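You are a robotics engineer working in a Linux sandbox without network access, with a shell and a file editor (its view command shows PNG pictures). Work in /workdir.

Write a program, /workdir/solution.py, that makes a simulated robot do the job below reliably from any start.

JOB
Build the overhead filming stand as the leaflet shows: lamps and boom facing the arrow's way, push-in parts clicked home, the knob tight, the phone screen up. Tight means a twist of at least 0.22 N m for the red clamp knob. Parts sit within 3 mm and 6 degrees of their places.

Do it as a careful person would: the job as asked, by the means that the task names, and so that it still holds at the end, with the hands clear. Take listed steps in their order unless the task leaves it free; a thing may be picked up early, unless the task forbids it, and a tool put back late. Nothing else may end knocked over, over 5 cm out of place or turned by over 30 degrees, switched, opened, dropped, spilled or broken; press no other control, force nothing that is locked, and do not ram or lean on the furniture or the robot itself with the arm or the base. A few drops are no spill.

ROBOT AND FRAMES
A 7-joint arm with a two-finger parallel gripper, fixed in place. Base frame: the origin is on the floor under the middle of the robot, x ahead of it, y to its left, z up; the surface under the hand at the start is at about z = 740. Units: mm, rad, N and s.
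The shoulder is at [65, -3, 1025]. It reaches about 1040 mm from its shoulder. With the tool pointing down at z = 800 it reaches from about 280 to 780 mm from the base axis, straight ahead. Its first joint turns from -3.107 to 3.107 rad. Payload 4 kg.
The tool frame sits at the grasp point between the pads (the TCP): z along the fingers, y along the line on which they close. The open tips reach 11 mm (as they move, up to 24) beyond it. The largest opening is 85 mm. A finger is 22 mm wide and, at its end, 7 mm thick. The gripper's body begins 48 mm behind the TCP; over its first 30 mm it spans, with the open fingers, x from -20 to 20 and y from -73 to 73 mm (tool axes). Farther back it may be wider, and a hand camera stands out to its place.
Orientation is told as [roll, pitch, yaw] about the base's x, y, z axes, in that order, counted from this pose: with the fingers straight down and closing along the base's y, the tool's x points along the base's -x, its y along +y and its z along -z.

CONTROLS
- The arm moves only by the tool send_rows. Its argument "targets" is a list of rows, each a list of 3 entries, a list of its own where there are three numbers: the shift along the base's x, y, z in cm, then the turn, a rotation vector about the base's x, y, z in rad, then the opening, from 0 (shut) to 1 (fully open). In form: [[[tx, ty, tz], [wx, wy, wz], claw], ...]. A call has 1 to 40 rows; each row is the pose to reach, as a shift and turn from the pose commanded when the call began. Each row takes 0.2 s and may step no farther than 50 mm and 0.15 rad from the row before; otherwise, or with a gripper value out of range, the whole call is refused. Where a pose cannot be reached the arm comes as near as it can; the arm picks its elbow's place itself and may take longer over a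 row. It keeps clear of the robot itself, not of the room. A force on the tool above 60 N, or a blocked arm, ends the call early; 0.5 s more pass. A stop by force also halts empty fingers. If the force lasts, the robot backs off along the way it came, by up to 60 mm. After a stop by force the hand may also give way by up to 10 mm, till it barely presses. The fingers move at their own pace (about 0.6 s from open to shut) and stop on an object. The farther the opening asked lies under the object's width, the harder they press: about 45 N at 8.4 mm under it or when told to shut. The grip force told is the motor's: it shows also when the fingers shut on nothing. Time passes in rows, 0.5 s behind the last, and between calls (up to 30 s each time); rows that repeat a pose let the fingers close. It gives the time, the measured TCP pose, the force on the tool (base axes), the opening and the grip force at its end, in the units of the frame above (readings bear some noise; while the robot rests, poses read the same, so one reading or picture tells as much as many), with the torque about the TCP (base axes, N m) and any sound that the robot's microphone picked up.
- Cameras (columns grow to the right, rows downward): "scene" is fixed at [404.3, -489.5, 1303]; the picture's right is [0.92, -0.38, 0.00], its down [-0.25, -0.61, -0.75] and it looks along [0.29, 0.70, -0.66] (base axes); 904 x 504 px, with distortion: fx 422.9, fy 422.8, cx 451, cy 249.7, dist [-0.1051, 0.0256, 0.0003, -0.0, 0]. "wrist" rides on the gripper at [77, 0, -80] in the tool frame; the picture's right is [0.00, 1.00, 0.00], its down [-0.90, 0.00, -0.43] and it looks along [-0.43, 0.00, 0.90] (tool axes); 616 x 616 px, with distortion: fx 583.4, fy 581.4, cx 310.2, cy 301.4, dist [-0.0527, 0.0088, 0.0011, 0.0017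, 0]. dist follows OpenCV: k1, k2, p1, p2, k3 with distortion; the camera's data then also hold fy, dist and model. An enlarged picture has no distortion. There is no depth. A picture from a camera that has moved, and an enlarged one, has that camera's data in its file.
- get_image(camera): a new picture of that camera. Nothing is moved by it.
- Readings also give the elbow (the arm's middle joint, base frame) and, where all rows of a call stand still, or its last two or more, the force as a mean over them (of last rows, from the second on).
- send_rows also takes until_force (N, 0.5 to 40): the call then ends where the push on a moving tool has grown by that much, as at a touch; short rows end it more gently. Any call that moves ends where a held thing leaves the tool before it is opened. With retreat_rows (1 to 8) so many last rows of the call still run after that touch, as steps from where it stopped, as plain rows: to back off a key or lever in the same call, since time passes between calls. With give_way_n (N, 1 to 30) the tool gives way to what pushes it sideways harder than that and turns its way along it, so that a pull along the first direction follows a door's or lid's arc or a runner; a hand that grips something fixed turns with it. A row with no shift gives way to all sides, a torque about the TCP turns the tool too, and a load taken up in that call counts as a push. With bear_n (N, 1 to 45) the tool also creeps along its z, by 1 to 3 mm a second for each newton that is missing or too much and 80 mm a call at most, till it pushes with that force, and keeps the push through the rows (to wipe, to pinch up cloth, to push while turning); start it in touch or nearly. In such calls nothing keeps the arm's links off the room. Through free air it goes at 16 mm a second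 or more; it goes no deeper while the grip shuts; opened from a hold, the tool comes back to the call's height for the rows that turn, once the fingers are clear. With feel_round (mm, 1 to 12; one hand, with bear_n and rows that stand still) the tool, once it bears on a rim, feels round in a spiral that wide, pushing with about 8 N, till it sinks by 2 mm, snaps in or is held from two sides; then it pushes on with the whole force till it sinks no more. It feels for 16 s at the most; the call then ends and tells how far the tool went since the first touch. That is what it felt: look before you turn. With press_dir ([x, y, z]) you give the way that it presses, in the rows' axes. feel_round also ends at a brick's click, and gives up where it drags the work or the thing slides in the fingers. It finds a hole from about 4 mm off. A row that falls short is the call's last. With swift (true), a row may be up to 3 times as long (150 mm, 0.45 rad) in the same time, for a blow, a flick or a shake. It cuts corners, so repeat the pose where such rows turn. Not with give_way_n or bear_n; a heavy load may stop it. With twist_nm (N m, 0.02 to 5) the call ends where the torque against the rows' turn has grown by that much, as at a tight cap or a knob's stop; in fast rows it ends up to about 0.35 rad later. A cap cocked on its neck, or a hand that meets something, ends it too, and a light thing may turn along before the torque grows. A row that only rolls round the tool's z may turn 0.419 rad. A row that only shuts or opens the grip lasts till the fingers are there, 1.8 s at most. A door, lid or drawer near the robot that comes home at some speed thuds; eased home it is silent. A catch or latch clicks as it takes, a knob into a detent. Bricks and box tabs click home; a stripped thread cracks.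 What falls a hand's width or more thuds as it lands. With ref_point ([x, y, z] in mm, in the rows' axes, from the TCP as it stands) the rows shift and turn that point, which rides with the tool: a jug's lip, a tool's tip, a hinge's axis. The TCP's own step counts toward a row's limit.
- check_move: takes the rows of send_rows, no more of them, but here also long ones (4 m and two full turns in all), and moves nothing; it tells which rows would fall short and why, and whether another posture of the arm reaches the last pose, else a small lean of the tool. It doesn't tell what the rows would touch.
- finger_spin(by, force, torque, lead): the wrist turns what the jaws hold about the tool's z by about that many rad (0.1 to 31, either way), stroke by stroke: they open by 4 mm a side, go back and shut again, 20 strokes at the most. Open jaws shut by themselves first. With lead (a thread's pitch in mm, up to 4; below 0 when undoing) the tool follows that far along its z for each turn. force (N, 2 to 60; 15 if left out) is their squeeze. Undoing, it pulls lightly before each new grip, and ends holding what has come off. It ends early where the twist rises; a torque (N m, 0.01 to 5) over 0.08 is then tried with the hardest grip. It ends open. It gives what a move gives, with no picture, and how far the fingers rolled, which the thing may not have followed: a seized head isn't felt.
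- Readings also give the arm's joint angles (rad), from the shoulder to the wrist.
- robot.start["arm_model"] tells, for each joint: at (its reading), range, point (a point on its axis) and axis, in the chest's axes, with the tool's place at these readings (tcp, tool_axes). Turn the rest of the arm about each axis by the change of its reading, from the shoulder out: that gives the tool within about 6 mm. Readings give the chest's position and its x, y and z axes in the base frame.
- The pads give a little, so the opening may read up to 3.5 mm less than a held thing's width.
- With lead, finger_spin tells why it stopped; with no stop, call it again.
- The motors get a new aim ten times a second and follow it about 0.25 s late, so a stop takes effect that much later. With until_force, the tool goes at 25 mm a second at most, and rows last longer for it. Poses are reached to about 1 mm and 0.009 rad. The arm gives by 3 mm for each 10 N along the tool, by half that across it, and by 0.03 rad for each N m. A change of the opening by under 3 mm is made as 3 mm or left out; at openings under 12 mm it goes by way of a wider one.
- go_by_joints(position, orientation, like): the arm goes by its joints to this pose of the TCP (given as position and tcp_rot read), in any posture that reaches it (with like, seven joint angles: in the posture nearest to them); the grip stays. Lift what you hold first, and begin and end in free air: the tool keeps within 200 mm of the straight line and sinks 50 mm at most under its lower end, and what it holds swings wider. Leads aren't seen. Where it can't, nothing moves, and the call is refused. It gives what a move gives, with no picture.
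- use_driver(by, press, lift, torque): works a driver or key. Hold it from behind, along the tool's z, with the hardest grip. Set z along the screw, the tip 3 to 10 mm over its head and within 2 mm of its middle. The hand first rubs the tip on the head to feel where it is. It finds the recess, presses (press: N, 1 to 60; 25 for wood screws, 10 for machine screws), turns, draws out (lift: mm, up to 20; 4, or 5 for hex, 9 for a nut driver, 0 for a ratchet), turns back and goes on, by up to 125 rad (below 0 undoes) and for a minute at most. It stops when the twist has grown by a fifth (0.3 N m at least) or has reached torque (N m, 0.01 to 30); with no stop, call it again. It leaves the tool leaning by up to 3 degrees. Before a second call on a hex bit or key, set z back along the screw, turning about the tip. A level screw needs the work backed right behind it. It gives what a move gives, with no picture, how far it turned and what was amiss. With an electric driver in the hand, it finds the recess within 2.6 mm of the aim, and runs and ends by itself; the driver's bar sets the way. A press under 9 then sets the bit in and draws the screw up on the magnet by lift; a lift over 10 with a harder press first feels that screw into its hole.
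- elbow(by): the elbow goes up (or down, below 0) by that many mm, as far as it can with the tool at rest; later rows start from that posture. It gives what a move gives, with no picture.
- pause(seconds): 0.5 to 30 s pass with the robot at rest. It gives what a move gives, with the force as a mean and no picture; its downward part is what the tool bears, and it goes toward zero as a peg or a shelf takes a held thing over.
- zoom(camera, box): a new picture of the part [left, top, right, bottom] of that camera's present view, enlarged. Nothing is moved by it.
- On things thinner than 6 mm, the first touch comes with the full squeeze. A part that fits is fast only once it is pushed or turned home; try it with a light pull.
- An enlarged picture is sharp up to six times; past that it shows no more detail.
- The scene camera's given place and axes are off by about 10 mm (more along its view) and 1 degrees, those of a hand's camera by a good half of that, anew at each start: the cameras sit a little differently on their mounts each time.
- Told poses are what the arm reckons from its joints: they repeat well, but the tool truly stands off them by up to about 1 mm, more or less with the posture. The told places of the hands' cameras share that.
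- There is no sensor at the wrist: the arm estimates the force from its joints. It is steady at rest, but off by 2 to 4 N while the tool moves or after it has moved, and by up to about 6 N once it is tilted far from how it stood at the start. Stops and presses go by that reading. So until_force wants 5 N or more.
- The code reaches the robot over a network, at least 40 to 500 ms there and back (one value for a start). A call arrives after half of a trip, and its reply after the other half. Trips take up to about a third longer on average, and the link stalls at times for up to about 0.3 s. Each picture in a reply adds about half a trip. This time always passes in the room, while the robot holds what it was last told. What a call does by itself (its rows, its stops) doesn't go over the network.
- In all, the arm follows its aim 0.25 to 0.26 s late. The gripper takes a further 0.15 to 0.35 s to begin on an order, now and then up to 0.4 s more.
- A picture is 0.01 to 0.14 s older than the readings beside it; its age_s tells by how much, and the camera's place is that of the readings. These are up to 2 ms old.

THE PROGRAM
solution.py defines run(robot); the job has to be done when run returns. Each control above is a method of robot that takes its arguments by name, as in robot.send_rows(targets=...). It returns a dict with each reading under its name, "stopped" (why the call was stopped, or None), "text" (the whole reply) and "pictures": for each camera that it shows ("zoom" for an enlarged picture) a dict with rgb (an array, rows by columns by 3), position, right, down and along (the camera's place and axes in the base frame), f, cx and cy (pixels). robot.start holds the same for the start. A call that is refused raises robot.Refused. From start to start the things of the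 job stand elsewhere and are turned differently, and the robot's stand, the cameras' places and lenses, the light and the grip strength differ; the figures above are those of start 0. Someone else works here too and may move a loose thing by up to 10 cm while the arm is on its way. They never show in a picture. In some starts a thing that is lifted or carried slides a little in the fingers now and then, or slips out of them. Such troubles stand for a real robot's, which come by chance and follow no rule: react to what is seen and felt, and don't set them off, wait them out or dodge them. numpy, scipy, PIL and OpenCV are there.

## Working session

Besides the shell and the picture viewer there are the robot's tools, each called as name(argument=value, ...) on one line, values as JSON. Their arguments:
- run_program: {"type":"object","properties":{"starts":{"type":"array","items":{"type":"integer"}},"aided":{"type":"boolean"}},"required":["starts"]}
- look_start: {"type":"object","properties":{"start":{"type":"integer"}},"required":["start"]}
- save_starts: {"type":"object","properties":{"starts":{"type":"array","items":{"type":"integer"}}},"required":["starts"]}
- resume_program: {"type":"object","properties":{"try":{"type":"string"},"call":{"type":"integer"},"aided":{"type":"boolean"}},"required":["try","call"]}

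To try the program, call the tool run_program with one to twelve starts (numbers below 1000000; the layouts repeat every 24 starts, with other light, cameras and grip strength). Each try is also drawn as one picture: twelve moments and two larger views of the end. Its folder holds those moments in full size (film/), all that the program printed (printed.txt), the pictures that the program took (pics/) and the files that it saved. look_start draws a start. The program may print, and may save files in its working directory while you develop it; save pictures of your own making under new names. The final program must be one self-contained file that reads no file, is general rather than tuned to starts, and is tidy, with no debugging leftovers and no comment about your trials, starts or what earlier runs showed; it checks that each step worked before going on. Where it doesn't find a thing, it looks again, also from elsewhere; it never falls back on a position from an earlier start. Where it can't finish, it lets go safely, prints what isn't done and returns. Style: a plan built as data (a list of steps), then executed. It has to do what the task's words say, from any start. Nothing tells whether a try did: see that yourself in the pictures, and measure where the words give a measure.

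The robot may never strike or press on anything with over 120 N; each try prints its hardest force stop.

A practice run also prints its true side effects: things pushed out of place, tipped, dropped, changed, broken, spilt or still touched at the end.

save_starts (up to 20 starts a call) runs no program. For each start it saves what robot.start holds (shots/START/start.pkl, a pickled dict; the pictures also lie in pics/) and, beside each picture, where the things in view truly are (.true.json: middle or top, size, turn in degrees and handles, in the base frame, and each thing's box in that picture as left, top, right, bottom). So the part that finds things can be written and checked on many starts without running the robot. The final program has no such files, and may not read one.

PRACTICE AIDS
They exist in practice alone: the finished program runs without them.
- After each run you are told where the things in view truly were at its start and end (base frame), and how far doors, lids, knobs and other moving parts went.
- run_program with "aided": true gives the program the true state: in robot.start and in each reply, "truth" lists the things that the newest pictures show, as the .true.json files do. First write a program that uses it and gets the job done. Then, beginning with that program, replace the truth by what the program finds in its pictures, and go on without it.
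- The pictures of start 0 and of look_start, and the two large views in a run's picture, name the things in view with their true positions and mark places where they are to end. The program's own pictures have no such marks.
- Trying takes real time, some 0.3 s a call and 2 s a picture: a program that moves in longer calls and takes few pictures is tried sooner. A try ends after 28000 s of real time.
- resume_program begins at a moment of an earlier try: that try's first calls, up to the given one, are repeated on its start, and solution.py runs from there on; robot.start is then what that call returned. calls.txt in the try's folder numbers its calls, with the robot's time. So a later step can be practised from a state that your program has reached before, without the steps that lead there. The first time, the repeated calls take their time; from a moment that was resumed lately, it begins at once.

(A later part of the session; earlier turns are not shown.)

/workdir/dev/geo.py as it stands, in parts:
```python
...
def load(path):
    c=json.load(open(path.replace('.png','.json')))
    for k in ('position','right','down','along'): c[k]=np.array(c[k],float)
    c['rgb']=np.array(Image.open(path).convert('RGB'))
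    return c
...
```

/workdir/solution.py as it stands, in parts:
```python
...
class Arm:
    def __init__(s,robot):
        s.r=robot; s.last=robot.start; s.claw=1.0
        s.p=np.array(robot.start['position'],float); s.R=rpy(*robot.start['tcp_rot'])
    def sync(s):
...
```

View /workdir/dev/a.png

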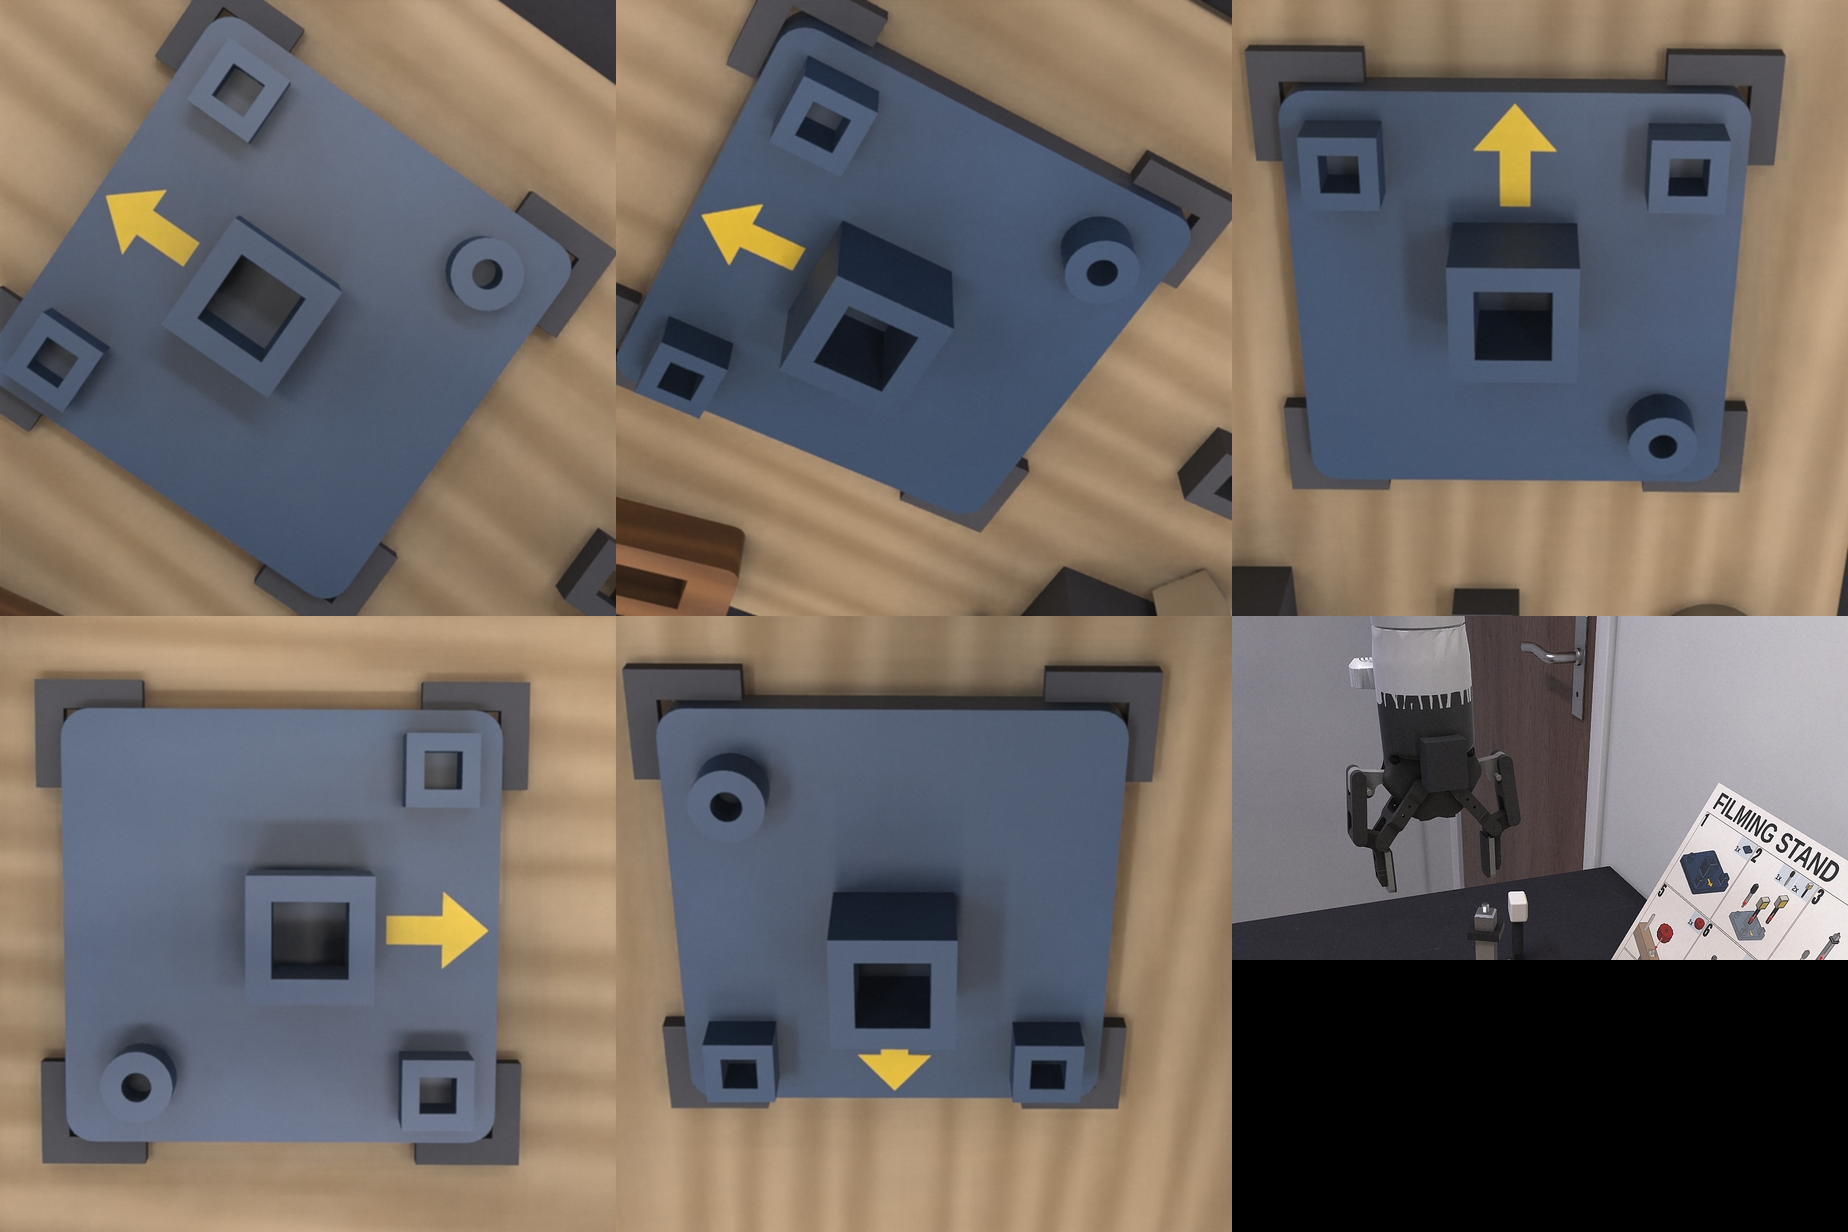

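View /workdir/dev/b.png

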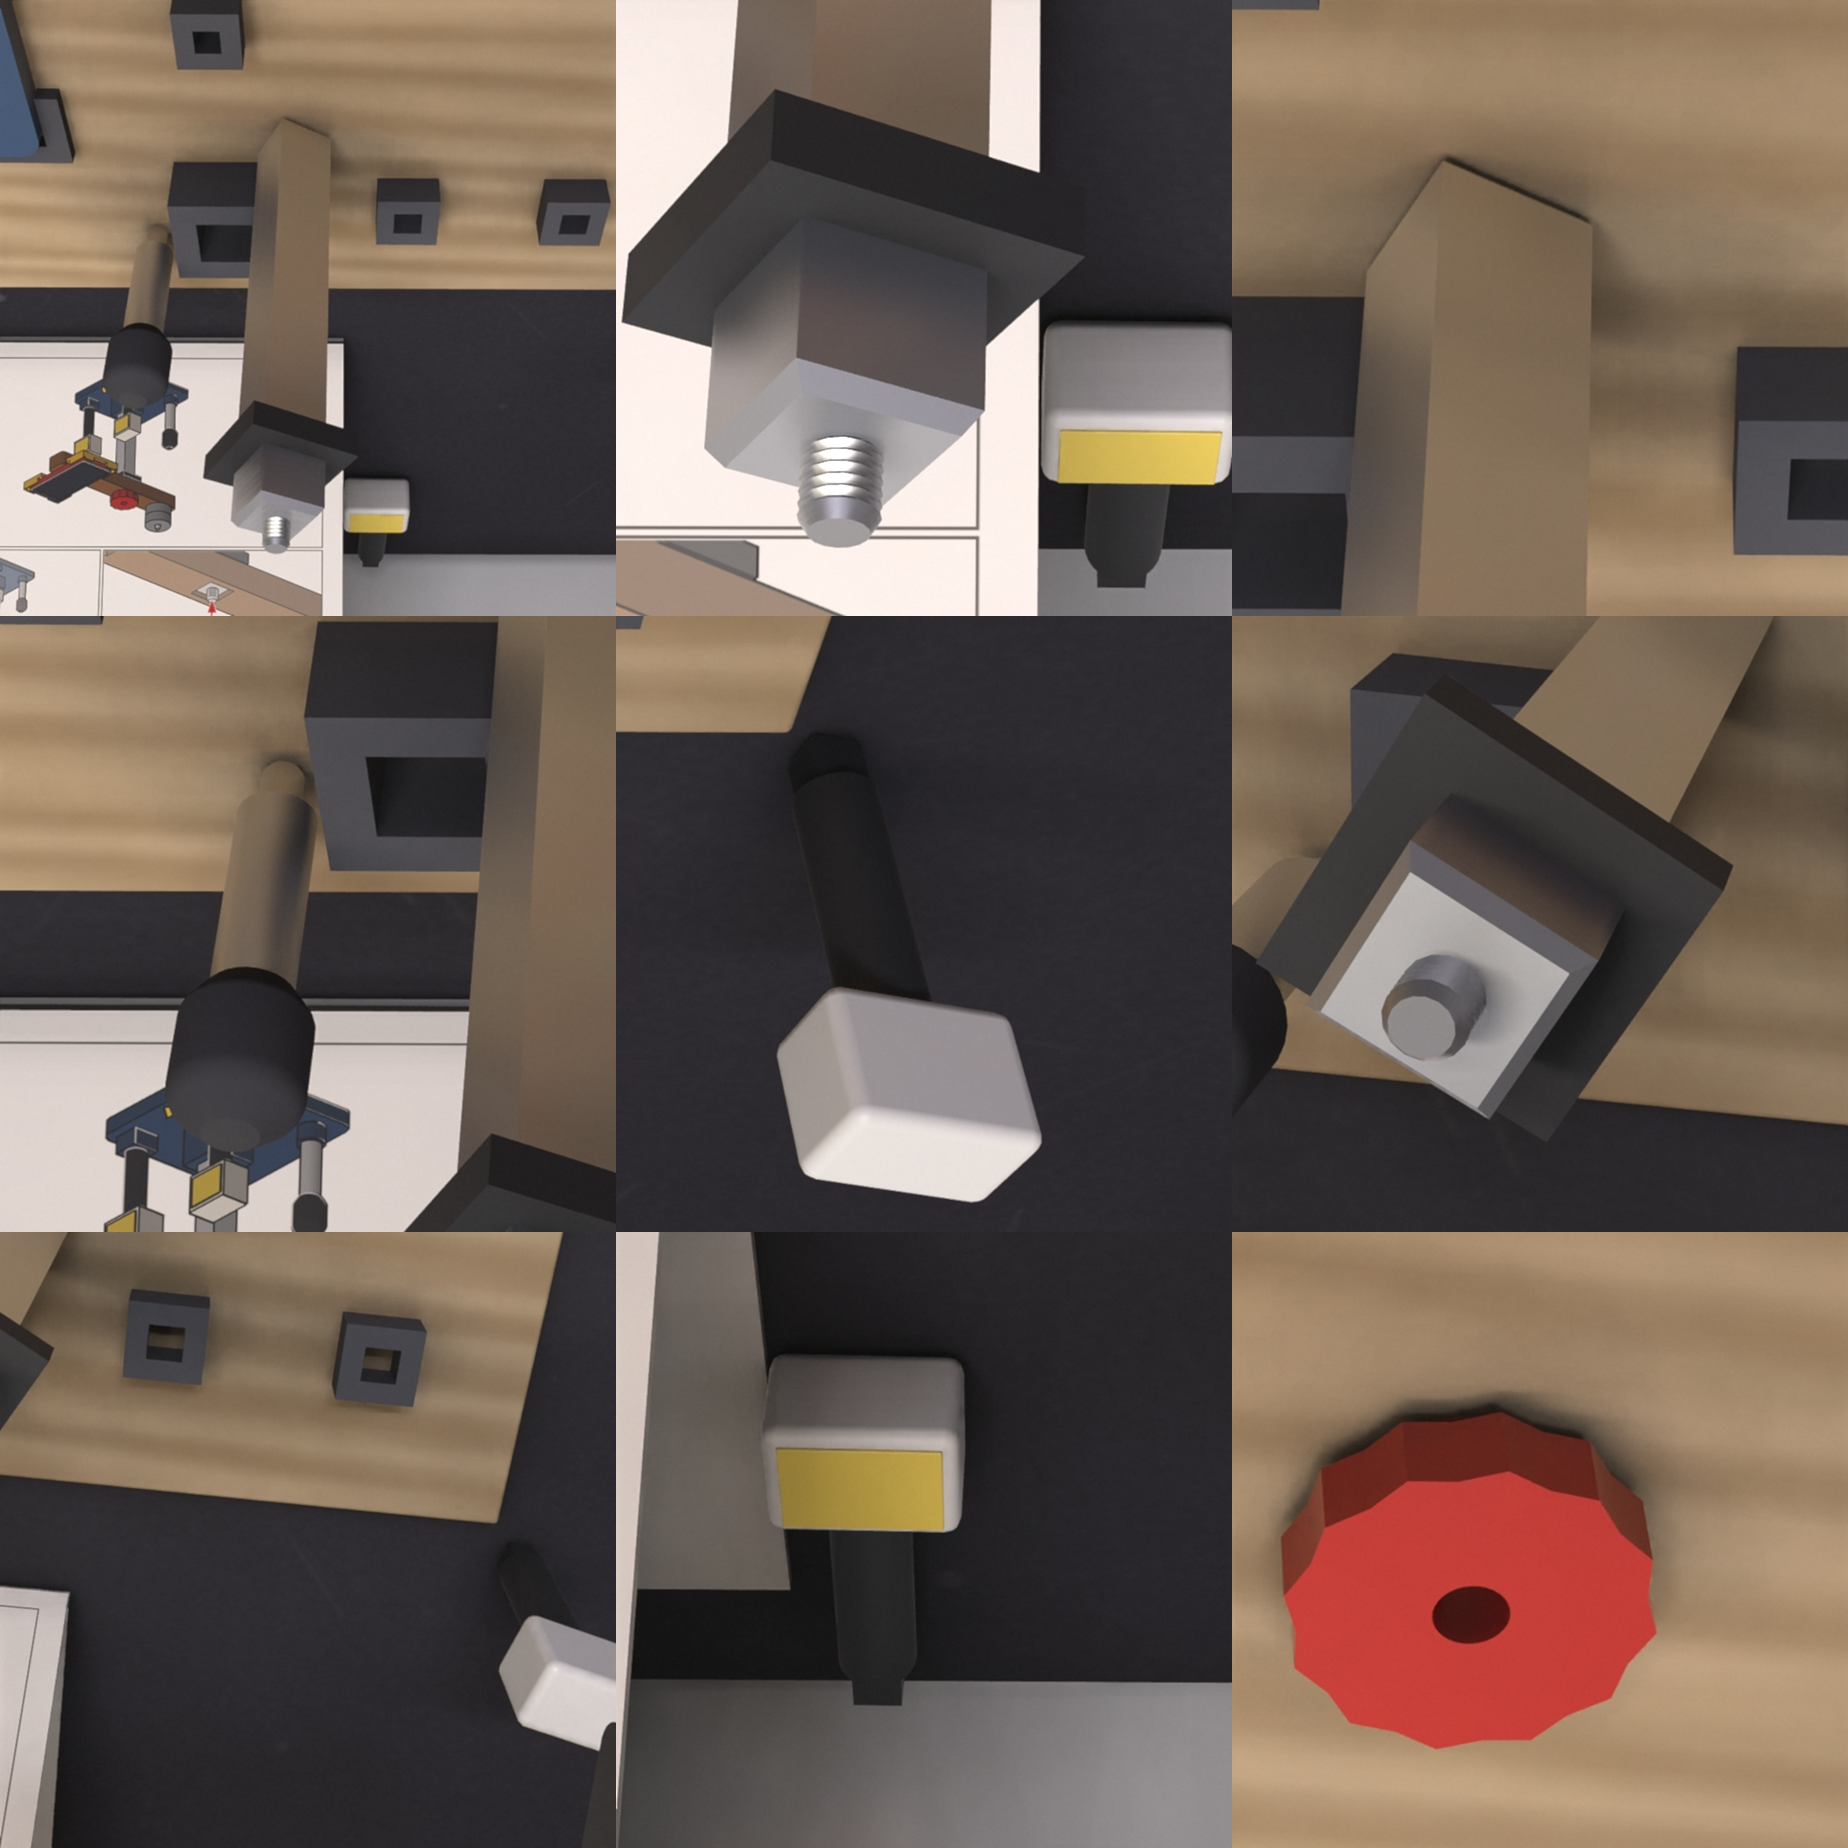

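View /workdir/dev/c.png

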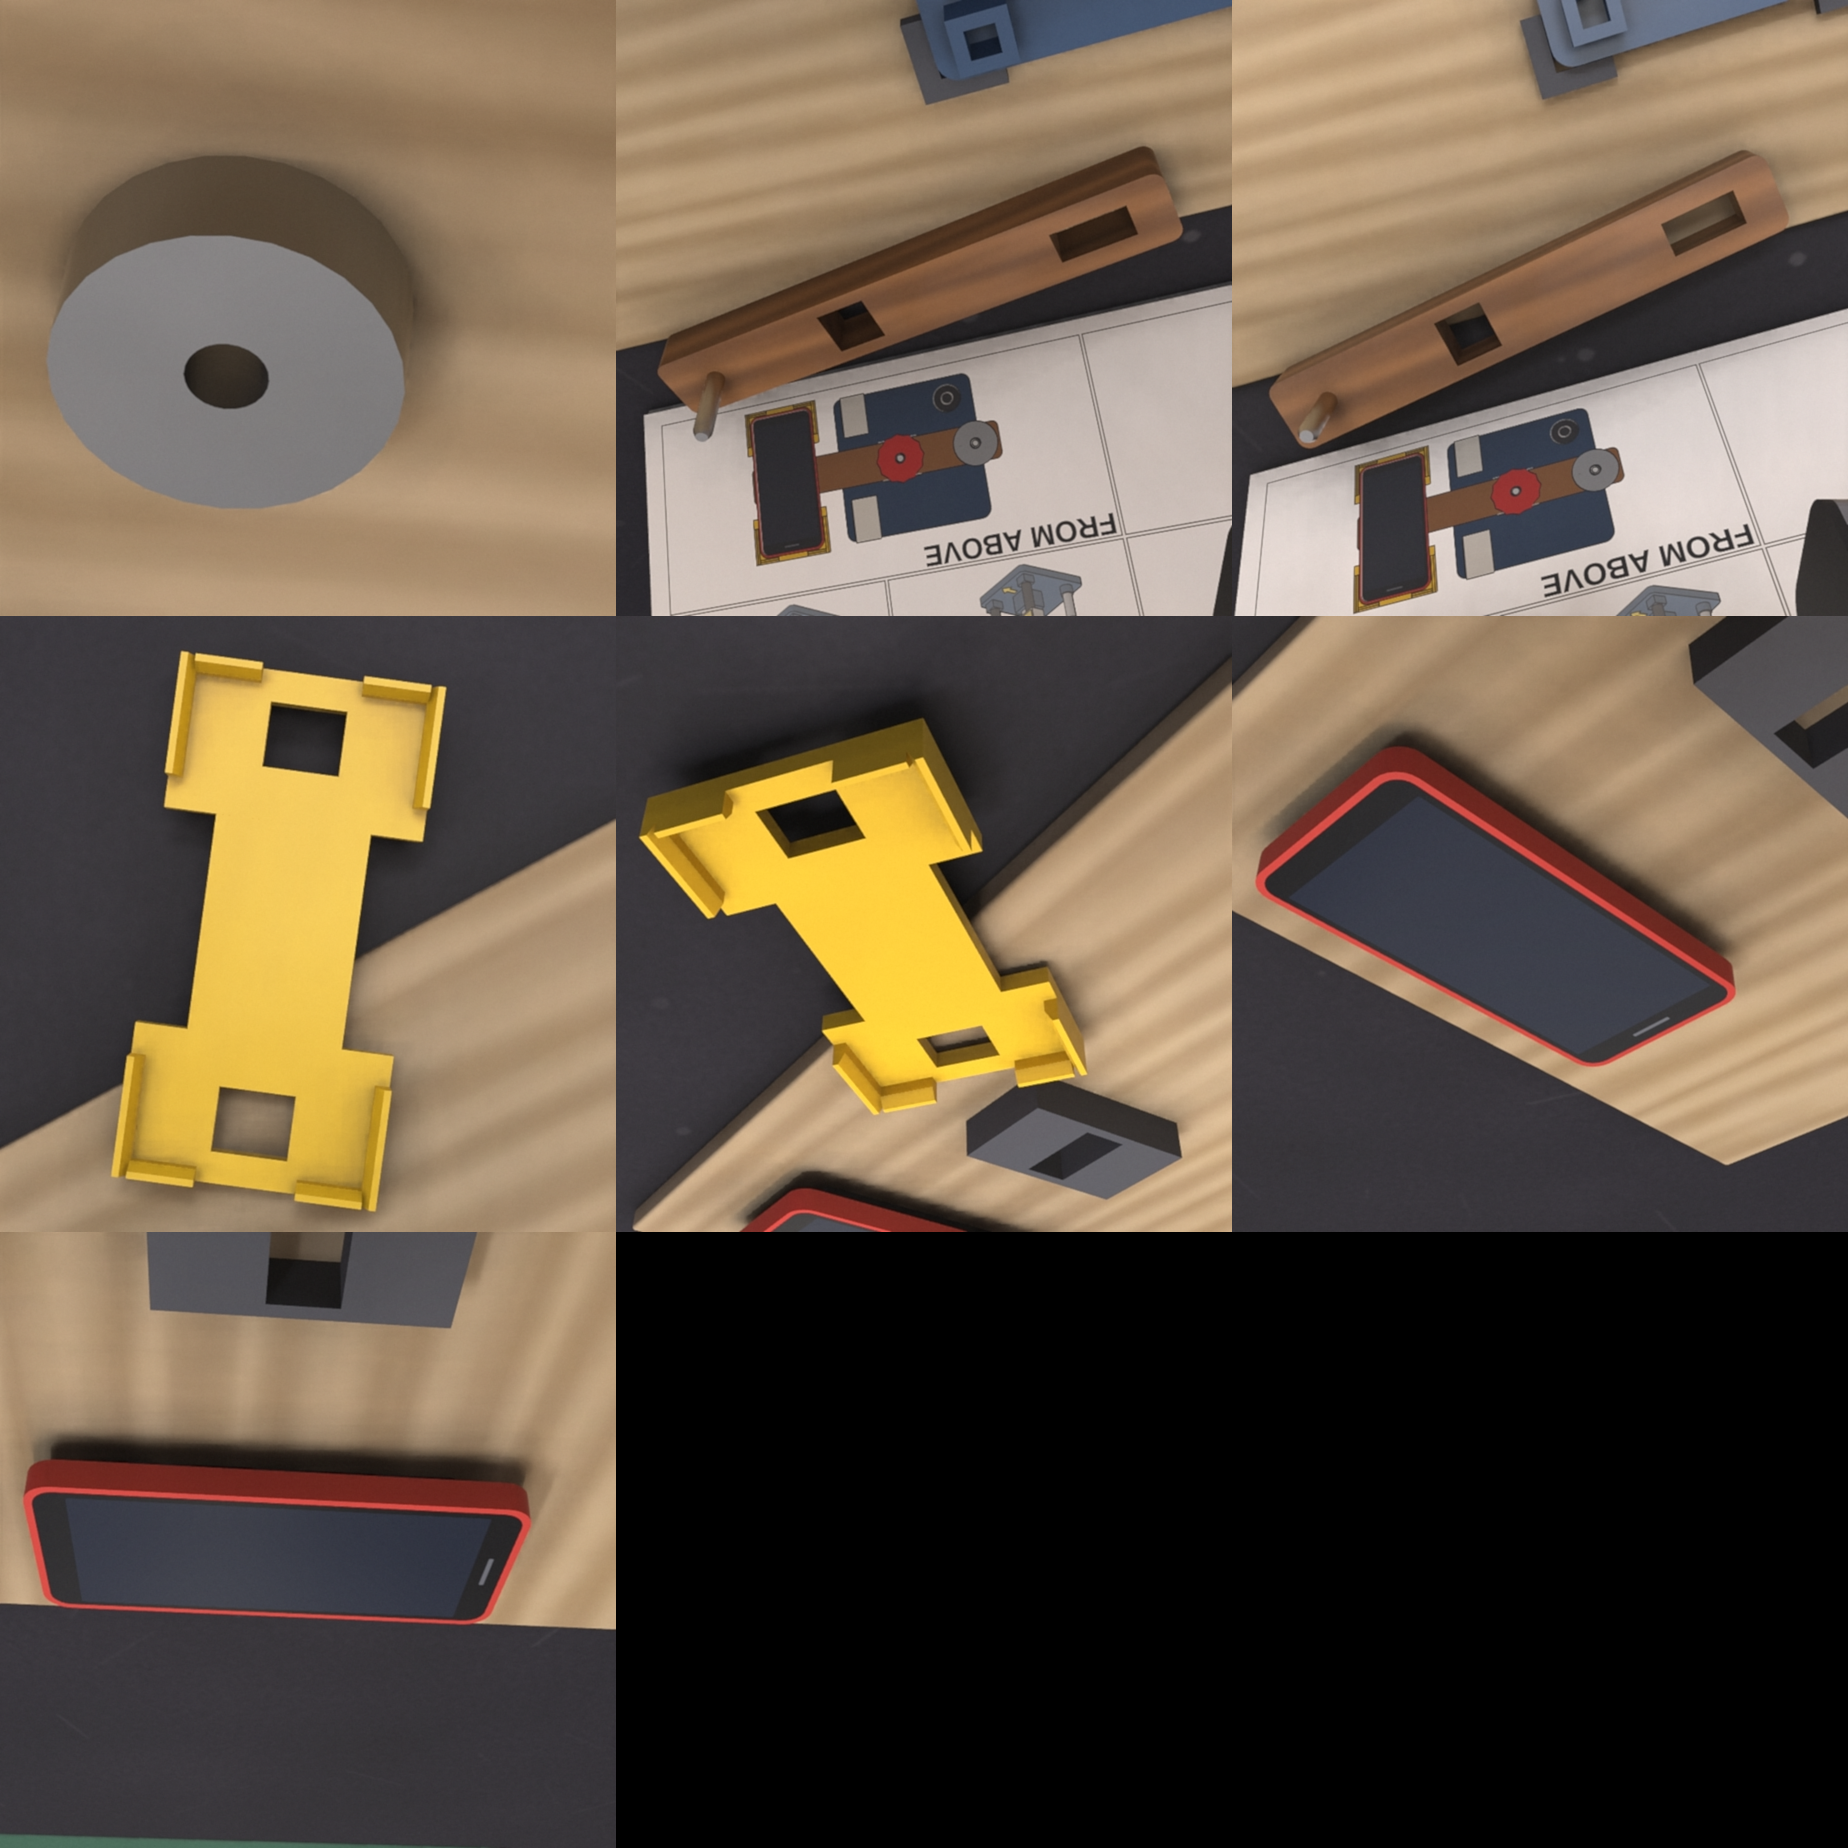

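```bash
cd /workdir
mkdir -p src; cat > src/a_head.py <<'E'
"""Builds the overhead filming stand.

The parts are found by fitting models of them to the edges in the wrist camera's pictures.
Each step of PLAN picks one part, measures how it sits in the fingers, fits it and checks it.
Units are mm, rad and N; poses are 4 x 4 matrices in the base frame unless said otherwise.
"""
import itertools
from dataclasses import dataclass, field

import cv2
import numpy as np
from scipy.spatial.transform import Rotation

PI = np.pi
UP = np.array([0.0, 0.0, 1.0])


class Trouble(Exception):
    """An attempt went wrong; the step may be tried again."""


# ---------------------------------------------------------------- poses

def pose(shift=(0, 0, 0), turn=(0, 0, 0)):
    T = np.eye(4)
    T[:3, :3] = cv2.Rodrigues(np.array(turn, float))[0]
    T[:3, 3] = shift
    return T


def spin(angle):
    return pose(turn=(0, 0, angle))


def inverse(T):
    out = np.eye(4)
    out[:3, :3] = T[:3, :3].T
    out[:3, 3] = -T[:3, :3].T @ T[:3, 3]
    return out


def apply(T, points):
    return np.asarray(points, float) @ T[:3, :3].T + T[:3, 3]


def shifted(T, shift):
    return pose(shift) @ T


def turned(T, turn, about):
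    """T turned by a rotation vector about a point."""
    return pose(about, turn) @ shifted(T, -np.asarray(about, float))


def turn_between(A, B):
    """The rotation vector that takes the axes of A to those of B."""
    return Rotation.from_matrix(B[:3, :3] @ A[:3, :3].T).as_rotvec()


def unit(v):
    return v / np.maximum(np.linalg.norm(v, axis=-1, keepdims=True), 1e-12)


def length(v):
    return float(np.linalg.norm(v))


def swing(a, b):
    """The smallest rotation vector that takes direction a to direction b."""
    axis = np.cross(a, b)
    return unit(axis) * np.arctan2(length(axis), np.dot(a, b))


def heading(v):
    return float(np.arctan2(v[1], v[0]))


def wrap(angle):
    return (angle + PI) % (2 * PI) - PI


E
cat > src/b_solids.py <<'E'
# ---------------------------------------------------------------- solids

def rect(a, b, radius=0.0):
    corners = np.array([[1, 1], [-1, 1], [-1, -1], [1, -1]]) * [a / 2 - radius, b / 2 - radius]
    if not radius:
        return corners
    arcs = [(k + np.linspace(0, 1, 5)) * PI / 2 for k in range(4)]
    return np.vstack([c + radius * np.c_[np.cos(t), np.sin(t)] for c, t in zip(corners, arcs)])


def disc(diameter, sides=32):
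    t = np.arange(sides) * 2 * PI / sides
    return diameter / 2 * np.c_[np.cos(t), np.sin(t)]


class Solid:
    """An outline drawn up through levels (z, or z and an inset), less its holes."""

    def __init__(self, outline, levels, at=(0, 0), colour=None, holes=()):
        outline = np.array(outline, float)
        half = np.abs(outline).max(0)
        levels = [level if isinstance(level, tuple) else (level, 0) for level in levels]
        rings = np.array([np.c_[outline * (1 - inset / half) + at, np.full(len(outline), z)]
                          for z, inset in levels])
        ahead = np.roll(rings, -1, axis=1)
        sides = unit(np.cross(ahead[:-1] - rings[:-1], rings[1:] - rings[:-1]))
        caps = np.tile(UP, (1, len(outline), 1))
        normals = np.concatenate([-caps, sides, caps])
        level_edges = rings, ahead, normals[:-1], normals[1:]
        rising_edges = rings[:-1], rings[1:], np.roll(sides, 1, axis=1), sides
        self.edges = [np.vstack([a.reshape(-1, 3), b.reshape(-1, 3)])
                      for a, b in zip(level_edges, rising_edges)]
        self.corners = rings.reshape(-1, 3)
        self.normals = np.vstack([sides.reshape(-1, 3), -UP, UP])
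        self.offsets = (self.corners @ self.normals.T).max(0)
        self.low, self.high = self.corners.min(0), self.corners.max(0)
        self.colour, self.holes = colour, holes

    def depth(self, points):
        """How far points lie inside the outer hull (below 0: outside)."""
        return (self.offsets - points @ self.normals.T).min(-1)

    def holds(self, points):
        inside = self.depth(points) > 0
        for hole in self.holes:
            inside &= hole.depth(points) < -1e-6
        return inside

    def span(self, eye, points):
        """Where each line of sight enters and leaves the hull, in shares of its length."""
        rate = (points - eye) @ self.normals.T
        rate[np.abs(rate) < 1e-9] = 1e-9
        share = (self.offsets - self.normals @ eye) / rate
        return (np.where(rate < 0, share, 0).max(1).clip(0, 1),
                np.where(rate > 0, share, 1).min(1).clip(0, 1))

    def blocks(self, eye, points):
        """The share of each line of sight that runs through material."""
        enter, leave = self.span(eye, points)
        share = np.maximum(leave - enter, 0)
        for hole in self.holes:
            a, b = hole.span(eye, points)
            share -= np.maximum(np.minimum(b, leave) - np.maximum(a, enter), 0)
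        return share

    def surface(self, step):
        """Points on the hull, about one step apart, with their normals."""
        middle, half = (self.low + self.high) / 2, (self.high - self.low) / 2
        ticks = [(np.arange(n) + 0.5) / n * 2 - 1 for n in np.ceil(2 * half / step).astype(int)]
        rays = [np.array(list(itertools.product(*(ticks[:k] + [[-1, 1]] + ticks[k + 1:])))) * half
                for k in range(3)]
        rays = np.vstack(rays)
        reach = (rays @ self.normals.T) / (self.offsets - self.normals @ middle)
        return middle + rays / reach.max(1)[:, None], self.normals[reach.argmax(1)]


class Shape:
    """A rigid thing made of solids, with samples of its edges and of its coloured faces."""

    def __init__(self, solids, step=2.0):
        self.solids = solids
        self.corners = np.vstack([s.corners for s in solids])
        self.low, self.high = self.corners.min(0), self.corners.max(0)
        self.middle = (self.low + self.high) / 2
        self.radius = length(self.high - self.low) / 2
        self.sample_edges(step)
        self.sample_faces(2 * step)

    def holds(self, points):
        return np.any([s.holds(points) for s in self.solids], axis=0)

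    def sample_edges(self, step):
        every = [s for solid in self.solids for s in (solid, *solid.holes)]
        a, b, left, right = (np.vstack(c) for c in zip(*(s.edges for s in every)))
        size = np.linalg.norm(b - a, axis=1)
        count = np.ceil(size / step).astype(int)
        edge = np.repeat(np.arange(len(a)), count)
        share = np.concatenate([(np.arange(n) + 0.5) / n for n in count])
        points = a[edge] + (b - a)[edge] * share[:, None]
        along, left, right = unit(b - a)[edge], left[edge], right[edge]
        sharp = (left * right).sum(1) < 0.8
        across = np.cross(along, left)
        around = sum(self.holds(points + 0.1 * (np.cos(t) * left + np.sin(t) * across)).astype(int)
                     for t in (np.arange(12) + 0.5) * PI / 6)
        real = (around > 0) & (around < 12) & ((around != 6) | ~sharp)
        self.points, self.along, self.sharp = points[real], along[real], sharp[real]
        self.left, self.right, self.size = left[real], right[real], (size / count)[edge][real]

    def sample_faces(self, step):
        found = [s.surface(step) for s in self.solids]
        points, normals = (np.vstack(c) for c in zip(*found))
        colours = np.repeat([s.colour or "" for s in self.solids], [len(p) for p, _ in found])
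        bare = self.holds(points - 0.05 * normals) & ~self.holds(points + 0.05 * normals)
        self.skin, self.skin_normals, self.skin_colours = points[bare], normals[bare], colours[bare]

    def hides(self, eye, points):
        """Which points the shape hides from the eye, all in the shape's own frame."""
        hidden = np.zeros(len(points), bool)
        sight = points - eye
        far = np.linalg.norm(sight, axis=1)
        for s in self.solids:
            off = np.linalg.norm(np.cross((s.low + s.high) / 2 - eye, sight), axis=1) / far
            near = ~hidden & (off < length(s.high - s.low) / 2)
            if near.any():
                hidden[near] = s.blocks(eye, points[near]) * far[near] > 0.05
        return hidden

    def outline(self, eye):
        """The edge samples that show from the eye: sharp edges and the rims of round faces."""
        sight = eye - self.points
        rim = ((sight * self.left).sum(1) > 0) != ((sight * self.right).sum(1) > 0)
        index = np.flatnonzero(self.sharp | rim)
        return index[~self.hides(eye, self.points[index])]


E
cat > src/d_view.py <<'E'
# ---------------------------------------------------------------- pictures

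def camera_pose(picture):
    T = np.eye(4)
    axes = np.array([picture["right"], picture["down"], picture["along"]], float).T
    T[:3, :3] = Rotation.from_matrix(axes).as_matrix()
    T[:3, 3] = picture["position"]
    return T


class View:
    """A picture without distortion, and the pose of the camera that took it."""

    def __init__(self, picture, mount=None, hand=()):
        self.K = np.array([[picture["f"], 0, picture["cx"]],
                           [0, picture.get("fy", picture["f"]), picture["cy"]], [0, 0, 1.0]])
        self.rgb = np.ascontiguousarray(picture["rgb"], np.uint8)
        if "dist" in picture:
            self.rgb = cv2.undistort(self.rgb, self.K, np.array(picture["dist"], float))
        self.told = camera_pose(picture)
        self.mount = np.eye(4) if mount is None else mount
        self.hand = list(hand)
        self.tones = {}

    @property
    def pose(self):
        return self.told @ self.mount

    def project(self, points):
        """Pixels and depths of points."""
        local = apply(inverse(self.pose), points)
        depth = np.maximum(local[..., 2], 1e-3)
        return local[..., :2] / depth[..., None] * self.K.diagonal()[:2] + self.K[:2, 2], depth

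    def covers(self, points, border=4):
        pixels, depth = self.project(points)
        size = np.array(self.rgb.shape[1::-1])
        return (depth > 20) & (pixels > border).all(-1) & (pixels < size - 1 - border).all(-1)

    def shows(self, points, others):
        """Which points are in the picture and not behind the hand or the other things."""
        seen = self.covers(points)
        for shape, T in [*self.hand, *others]:
            if seen.any():
                back = inverse(T)
                seen[seen] = ~shape.hides(apply(back, self.pose[:3, 3]), apply(back, points[seen]))
        return seen

    def tone(self, blur):
        """The picture on a log scale, on which edges count alike in light and in shade."""
        if blur not in self.tones:
            self.tones = {blur: np.log(cv2.GaussianBlur(self.rgb.astype(np.float32), (0, 0), blur) + 25)}
        return self.tones[blur]


def lookup(image, pixels):
    pixels = np.ascontiguousarray(pixels, np.float32)
    return cv2.remap(image, pixels, None, cv2.INTER_LINEAR, borderMode=cv2.BORDER_REPLICATE)


# ---------------------------------------------------------------- fitting shapes to edges

FAINT_EDGE = 0.012


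def find_edges(view, points, along, reach):
    """Searches across each projected edge, up to reach mm, for the picture's edge.

    Gives the normals of the planes of sight, the offsets in mm and the edges' clearness.
    """
    pixels, depth = view.project(points)
    tangent = unit(view.project(points + 0.1 * along)[0] - pixels)
    across = np.c_[-tangent[:, 1], tangent[:, 0]]
    scale = view.K[0, 0] / depth
    span = max(2.5, reach * float(np.median(scale)))
    stride = max(1.0, span / 14)
    steps = np.arange(-int(span / stride) - 2, int(span / stride) + 3) * stride
    image = view.tone(0.8 if stride < 1.5 else 1.6)
    line = pixels[:, None] + steps[:, None] * across[:, None]
    before, middle, after = (lookup(image, line + k * 1.5 * tangent[:, None]) for k in (-1, 0, 1))
    profile = (before + middle + after) / 3
    slope = np.linalg.norm(profile[:, 2:] - profile[:, :-2], axis=2) / 2
    aslant = np.linalg.norm(after - before, axis=2)[:, 2:-2] / 3 * stride
    a, b, c = slope[:, :-2], slope[:, 1:-1], slope[:, 2:]
    peak = (b >= a) & (b > c) & (aslant < 0.45 * b + 0.003)
    clear = peak * b ** 2 / (b ** 2 + (2 * FAINT_EDGE) ** 2) * (b > 0.7 * FAINT_EDGE)
    merit = clear * (b / b.max(1, keepdims=True).clip(1e-6)) ** 0.25 * np.exp(-(steps[2:-2] / span) ** 2)
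    rows, best = np.arange(len(points)), merit.argmax(1)
    a, b, c = a[rows, best], b[rows, best], c[rows, best]
    between = ((a - c) / np.minimum(2 * (a - 2 * b + c), -1e-9)).clip(-0.5, 0.5)
    offset = (steps[2:-2][best] + between * stride) / scale
    slant = ((pixels - view.K[:2, 2]) / view.K.diagonal()[:2] * across).sum(1)
    return np.c_[across, -slant] @ view.pose[:3, :3].T, offset, clear[rows, best]


def visible_edges(shape, T, view, others, most=500):
    """Points, directions and lengths, in the shape's frame, of its edges that a view shows."""
    eye = apply(inverse(T), view.pose[:3, 3])
    index = shape.outline(eye)
    index = index[view.shows(apply(T, shape.points[index]), others)]
    skip = len(index) // most + 1
    index = index[::skip]
    points, along = shape.points[index], shape.along[index]
    size = shape.size[index] * skip * np.linalg.norm(np.cross(along, unit(points - eye)), axis=1)
    return points, along, size


def edge_terms(view, T, edges, reach):
    """One view's part in a least-squares step: points, normals, offsets and weights."""
    points, along, size = edges
    points = apply(T, points)
    normals, offset, clear = find_edges(view, points, along @ T[:3, :3].T, reach)
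    pixel = float(np.median(view.project(points)[1])) / view.K[0, 0]
    noise = max(0.35 * reach, 0.6 * pixel)
    return points, normals, offset, size * clear / (noise ** 2 + offset ** 2) / 8


def slopes(points, normals, about):
    return np.c_[normals, np.cross(points - about, normals)]


def nudged(T, step, about):
    return shifted(turned(T, step[3:], about), step[:3])


def fit(shape, T, views, others=(), reaches=(5, 3, 2, 1.2, 0.7, 0.4), slack=None):
    """The pose near T that lays the shape's edges on those in the views.

    slack tells how far T may be off: along and about the three axes of a frame.
    """
    axes, spread = slack or (np.eye(3), (30, 30, 30, 0.7, 0.7, 0.7))
    scaled = np.kron(np.eye(2), axes) / spread
    prior = scaled @ scaled.T
    first = T
    for reach in reaches:
        sights = [(view, visible_edges(shape, T, view, others)) for view in views]
        for _ in range(3):
            about = apply(T, shape.middle)
            moved = np.r_[about - apply(first, shape.middle), turn_between(first, T)]
            A, b = prior.copy(), -prior @ moved
            for view, edges in sights:
                if len(edges[0]) > 5:
                    points, normals, offset, weight = edge_terms(view, T, edges, reach)
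                    J = slopes(points, normals, about)
                    A += J.T @ (J * weight[:, None])
                    b += J.T @ (offset * weight)
            T = nudged(T, np.linalg.solve(A, b), about)
    return T


def agreement(shape, T, views, others=(), tolerance=0.5):
    """The share of the shape's visible edges that the views bear out, and their length in mm."""
    good = total = 0.0
    for view in views:
        points, along, size = visible_edges(shape, T, view, others)
        if len(points) > 5:
            points = apply(T, points)
            _, offset, clear = find_edges(view, points, along @ T[:3, :3].T, 2 * tolerance)
            pixel = view.project(points)[1] / view.K[0, 0]
            good += (size * clear * np.exp(-offset ** 2 / (tolerance ** 2 + pixel ** 2))).sum()
            total += size.sum()
    return good / max(total, 1e-6), total


def calibrate(shape, T, views, mount, others=(), reaches=(3, 2, 1.2, 0.7, 0.4, 0.3)):
    """Fits the shape's pose together with the camera's error on its mount (changed in place)."""
    prior = np.diag(1 / np.array([50, 50, 50, 0.5, 0.5, 0.5, 6, 6, 6, 0.02, 0.02, 0.02]) ** 2)
    for reach in reaches:
        sights = [(view, visible_edges(shape, T, view, others, 900)) for view in views]
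        for _ in range(3):
            about = apply(T, shape.middle)
            A = prior.copy()
            b = -prior @ np.r_[np.zeros(6), mount[:3, 3], turn_between(np.eye(4), mount)]
            for view, edges in sights:
                if len(edges[0]) > 5:
                    points, normals, offset, weight = edge_terms(view, T, edges, reach)
                    local = apply(inverse(view.pose), points), normals @ view.pose[:3, :3]
                    J = np.c_[slopes(points, normals, about), -slopes(*local, 0)]
                    A += J.T @ (J * weight[:, None])
                    b += J.T @ (offset * weight)
            step = np.linalg.solve(A, b)
            T = nudged(T, step[:6], about)
            mount[:] = mount @ pose(step[6:9], step[9:])
    return T


E
cat > dev/lib.py <<'E'
import glob,json,pickle,sys,os
import numpy as np
np.set_printoptions(precision=3,suppress=True,linewidth=160)
from PIL import Image
for _f in sorted(glob.glob('/workdir/src/*.py')): exec(compile(open(_f).read(),_f,'exec'))
def loadpic(path):
    c=json.load(open(path.replace('.png','.json')))
    c['rgb']=np.array(Image.open(path).convert('RGB'))
    return c
def draw(view,items,others=(),scale=1,colour=(0,255,0),img=None):
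    im=cv2.resize(view.rgb,None,fx=scale,fy=scale,interpolation=cv2.INTER_CUBIC) if img is None else img
    for sh,T in items:
        p,a,s=visible_edges(sh,T,view,others,5000)
        if len(p)==0: continue
        for q in view.project(apply(T,p))[0]:
            cv2.circle(im,tuple(int(x) for x in np.round(((q+.5)*scale-.5)*16)),10,colour,-1,cv2.LINE_AA,4)
    return im
def sheet(ims,out,cols=3,w=None):
    if w: ims=[cv2.resize(i,(w,int(i.shape[0]*w/i.shape[1])),interpolation=cv2.INTER_AREA) for i in ims]
    H=max(i.shape[0] for i in ims);W=max(i.shape[1] for i in ims);n=(len(ims)+cols-1)//cols
    M=np.zeros((H*n,W*cols,3),np.uint8)
    for k,i in enumerate(ims): M[k//cols*H:k//cols*H+i.shape[0],k%cols*W:k%cols*W+i.shape[1]]=i
    Image.fromarray(M).save(out)
def show(T): return f"{T[:3,3].round(2)} rpy {Rotation.from_matrix(T[:3,:3]).as_euler('xyz',degrees=True).round(2)}"
def fitdims(make,dims,cases,free=None,reaches=(2,1.2,.7,.4,.3,.2,.2),others=(),slack=None):
    """cases: list of [T, views]; joint fit of dims and poses"""
    dims=dict(dims); free=free or list(dims); d0=dict(dims)
    for reach in reaches:
        sh=make(**dims)
        every=lambda s:[x for so in s.solids for x in (so,*so.holes)]
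        ends=lambda s:[np.vstack(c) for c in zip(*(x.edges[:2] for x in every(s)))]
        a,b=ends(sh); Ds=[]
        for k in free:
            a2,b2=ends(make(**{**dims,k:dims[k]+.01})); Ds.append(((a2-a)/.01,(b2-b)/.01))
        nf=len(free); n=nf+6*len(cases); A=np.zeros((n,n)); B=np.zeros(n)
        A[range(nf),range(nf)]=1/2.**2; B[:nf]=[(d0[k]-dims[k])/4 for k in free]
        for ci,c in enumerate(cases):
            T=c[0]; about=apply(T,sh.middle); o=nf+6*ci
            A[range(o,o+6),range(o,o+6)]+=1/np.array(c[2] if len(c)>2 else [10,10,10,.2,.2,.2])**2
            for v in c[1]:
                e=visible_edges(sh,T,v,others,3000)
                if len(e[0])<6: continue
                P,N,off,w=edge_terms(v,T,e,reach)
                u=(((e[0][:,None]-a)*(b-a)).sum(2)/((b-a)**2).sum(1).clip(1e-9)).clip(0,1)
                dist=np.linalg.norm(a+u[...,None]*(b-a)-e[0][:,None],axis=2); j=dist.argmin(1); u=u[np.arange(len(j)),j][:,None]
                J=np.zeros((len(P),n)); Nl=N@T[:3,:3]
                for i,(da,db) in enumerate(Ds): J[:,i]=((da[j]*(1-u)+db[j]*u)*Nl).sum(1)
                J[:,o:o+6]=slopes(P,N,about)
                A+=J.T@(J*w[:,None]); B+=J.T@(off*w)
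        x=np.linalg.solve(A,B); sd=np.sqrt(np.diag(np.linalg.inv(A)))
        for i,k in enumerate(free): dims[k]+=x[i]
        for ci,c in enumerate(cases): c[0]=nudged(c[0],x[nf+6*ci:nf+6*ci+6],apply(c[0],sh.middle))
    print({k:f'{dims[k]:.2f}±{sd[i]:.2f}' for i,k in enumerate(free)})
    return dims
E
cat > dev/t1.py <<'E'
exec(open('/workdir/dev/lib.py').read())
import time
D='runs/006_start0/pics/'
mount=np.eye(4)
V=[View(loadpic(D+f'{n:03d}_zoom.png'),mount) for n in (6,10,13,17,20)]
def foot(w=124,r=8,h=12,cx=8,co=34.6,ci=20.6,ch=40,lx=44,ly=45,lo=20.6,li=10.6,lh=24,mx=-42,my=-44,mo=20.6,mi=8.6,mh=24,a0=30,a1=46,a2=58,aw=8,ah=22):
    S=[Solid(rect(w,w,r),[0,h],colour='blue'),
       Solid(rect(co,co),[h,ch],(cx,0),'blue',[Solid(rect(ci,ci),[h,ch],(cx,0))]),
       Solid(disc(mo),[h,mh],(mx,my),'blue',[Solid(disc(mi),[h,mh],(mx,my))]),
       Solid(rect(a1-a0,aw),[h,h+.3],((a0+a1)/2,0),'yellow'),Solid([[a2-a1,0],[0,ah/2],[0,-ah/2]],[h,h+.3],(a1,0),'yellow')]
    for s in (1,-1): S.append(Solid(rect(lo,lo),[h,lh],(lx,s*ly),'blue',[Solid(rect(li,li),[h,lh],(lx,s*ly))]))
    return Shape(S)
import inspect
defaults=lambda f:{k:v.default for k,v in inspect.signature(f).parameters.items()}
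if __name__=='__main__':
    t=time.time(); sh=foot(); print(time.time()-t,len(sh.points))
    T=pose((575,93,749),(0,0,-PI/2))
    T=calibrate(sh,T,V,mount,reaches=(10,8,6,4,3,2,1.2)); print(time.time()-t)
    print(show(T),show(mount),agreement(sh,T,V))
    d=defaults(foot)
    for it in range(2):
        cases=[[fit(sh,T,[v],reaches=(2,1)),[v]] for v in V]
        d=fitdims(foot,d,cases,[k for k in d if k!='w']); sh=foot(**d)
        T=calibrate(sh,T,V,mount); print(show(T),show(mount),agreement(sh,T,V))
    for c in cases: print(show(c[0]))
    sheet([draw(v,[(sh,T)]) for v in V[:4]],'dev/a.png',2)
E
python3 dev/t1.py
```

```text
0.028053998947143555 2001
0.39627861976623535
[575.14  92.47 750.27] rpy [  0.    -0.12 -89.72] [ 4.76 -2.62  1.22] rpy [-0.09  0.58 -0.61] (np.float64(0.7170114491752949), np.float64(7459.09122789242))
{'r': '7.79±0.11', 'h': '11.58±0.11', 'cx': '7.98±0.03', 'co': '34.05±0.04', 'ci': '20.33±0.05', 'ch': '39.50±0.13', 'lx': '43.95±0.03', 'ly': '44.96±0.02', 'lo': '20.07±0.03', 'li': '10.21±0.05', 'lh': '24.49±0.12', 'mx': '-39.97±0.04', 'my': '-42.95±0.04', 'mo': '20.01±0.06', 'mi': '8.13±0.09', 'mh': '24.50±0.14', 'a0': '29.82±0.07', 'a1': '45.78±0.05', 'a2': '59.16±0.11', 'aw': '8.35±0.07', 'ah': '22.76±0.19'}
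[575.14  92.49 750.57] rpy [ -0.01  -0.02 -89.64] [ 4.85 -2.42  1.35] rpy [-0.05  0.56 -0.68] (np.float64(0.8507845247420391), np.float64(7392.241605629955))
{'r': '7.79±0.11', 'h': '11.58±0.11', 'cx': '7.99±0.03', 'co': '34.04±0.04', 'ci': '20.33±0.05', 'ch': '39.50±0.13', 'lx': '43.95±0.03', 'ly': '44.96±0.02', 'lo': '20.07±0.03', 'li': '10.21±0.05', 'lh': '24.49±0.12', 'mx': '-39.96±0.04', 'my': '-42.95±0.04', 'mo': '20.01±0.06', 'mi': '8.13±0.09', 'mh': '24.51±0.14', 'a0': '29.82±0.07', 'a1': '45.77±0.05', 'a2': '59.17±0.11', 'aw': '8.35±0.07', 'ah': '22.77±0.19'}
[575.14  92.49 750.57] rpy [ -0.01  -0.02 -89.64] [ 4.85 -2.41  1.36] rpy [-0.05  0.56 -0.69] (np.float64(0.8507724851277959), np.float64(7392.283932523342))
[575.2   92.45 750.59] rpy [  0.02   0.1  -89.65]
[575.23  92.41 750.63] rpy [  0.03  -0.07 -89.64]
[574.93  92.51 750.69] rpy [  0.05   0.04 -89.65]
[575.12  92.44 750.53] rpy [ -0.08  -0.04 -89.65]
[575.13  92.59 750.26] rpy [ -0.03   0.03 -89.64]
```

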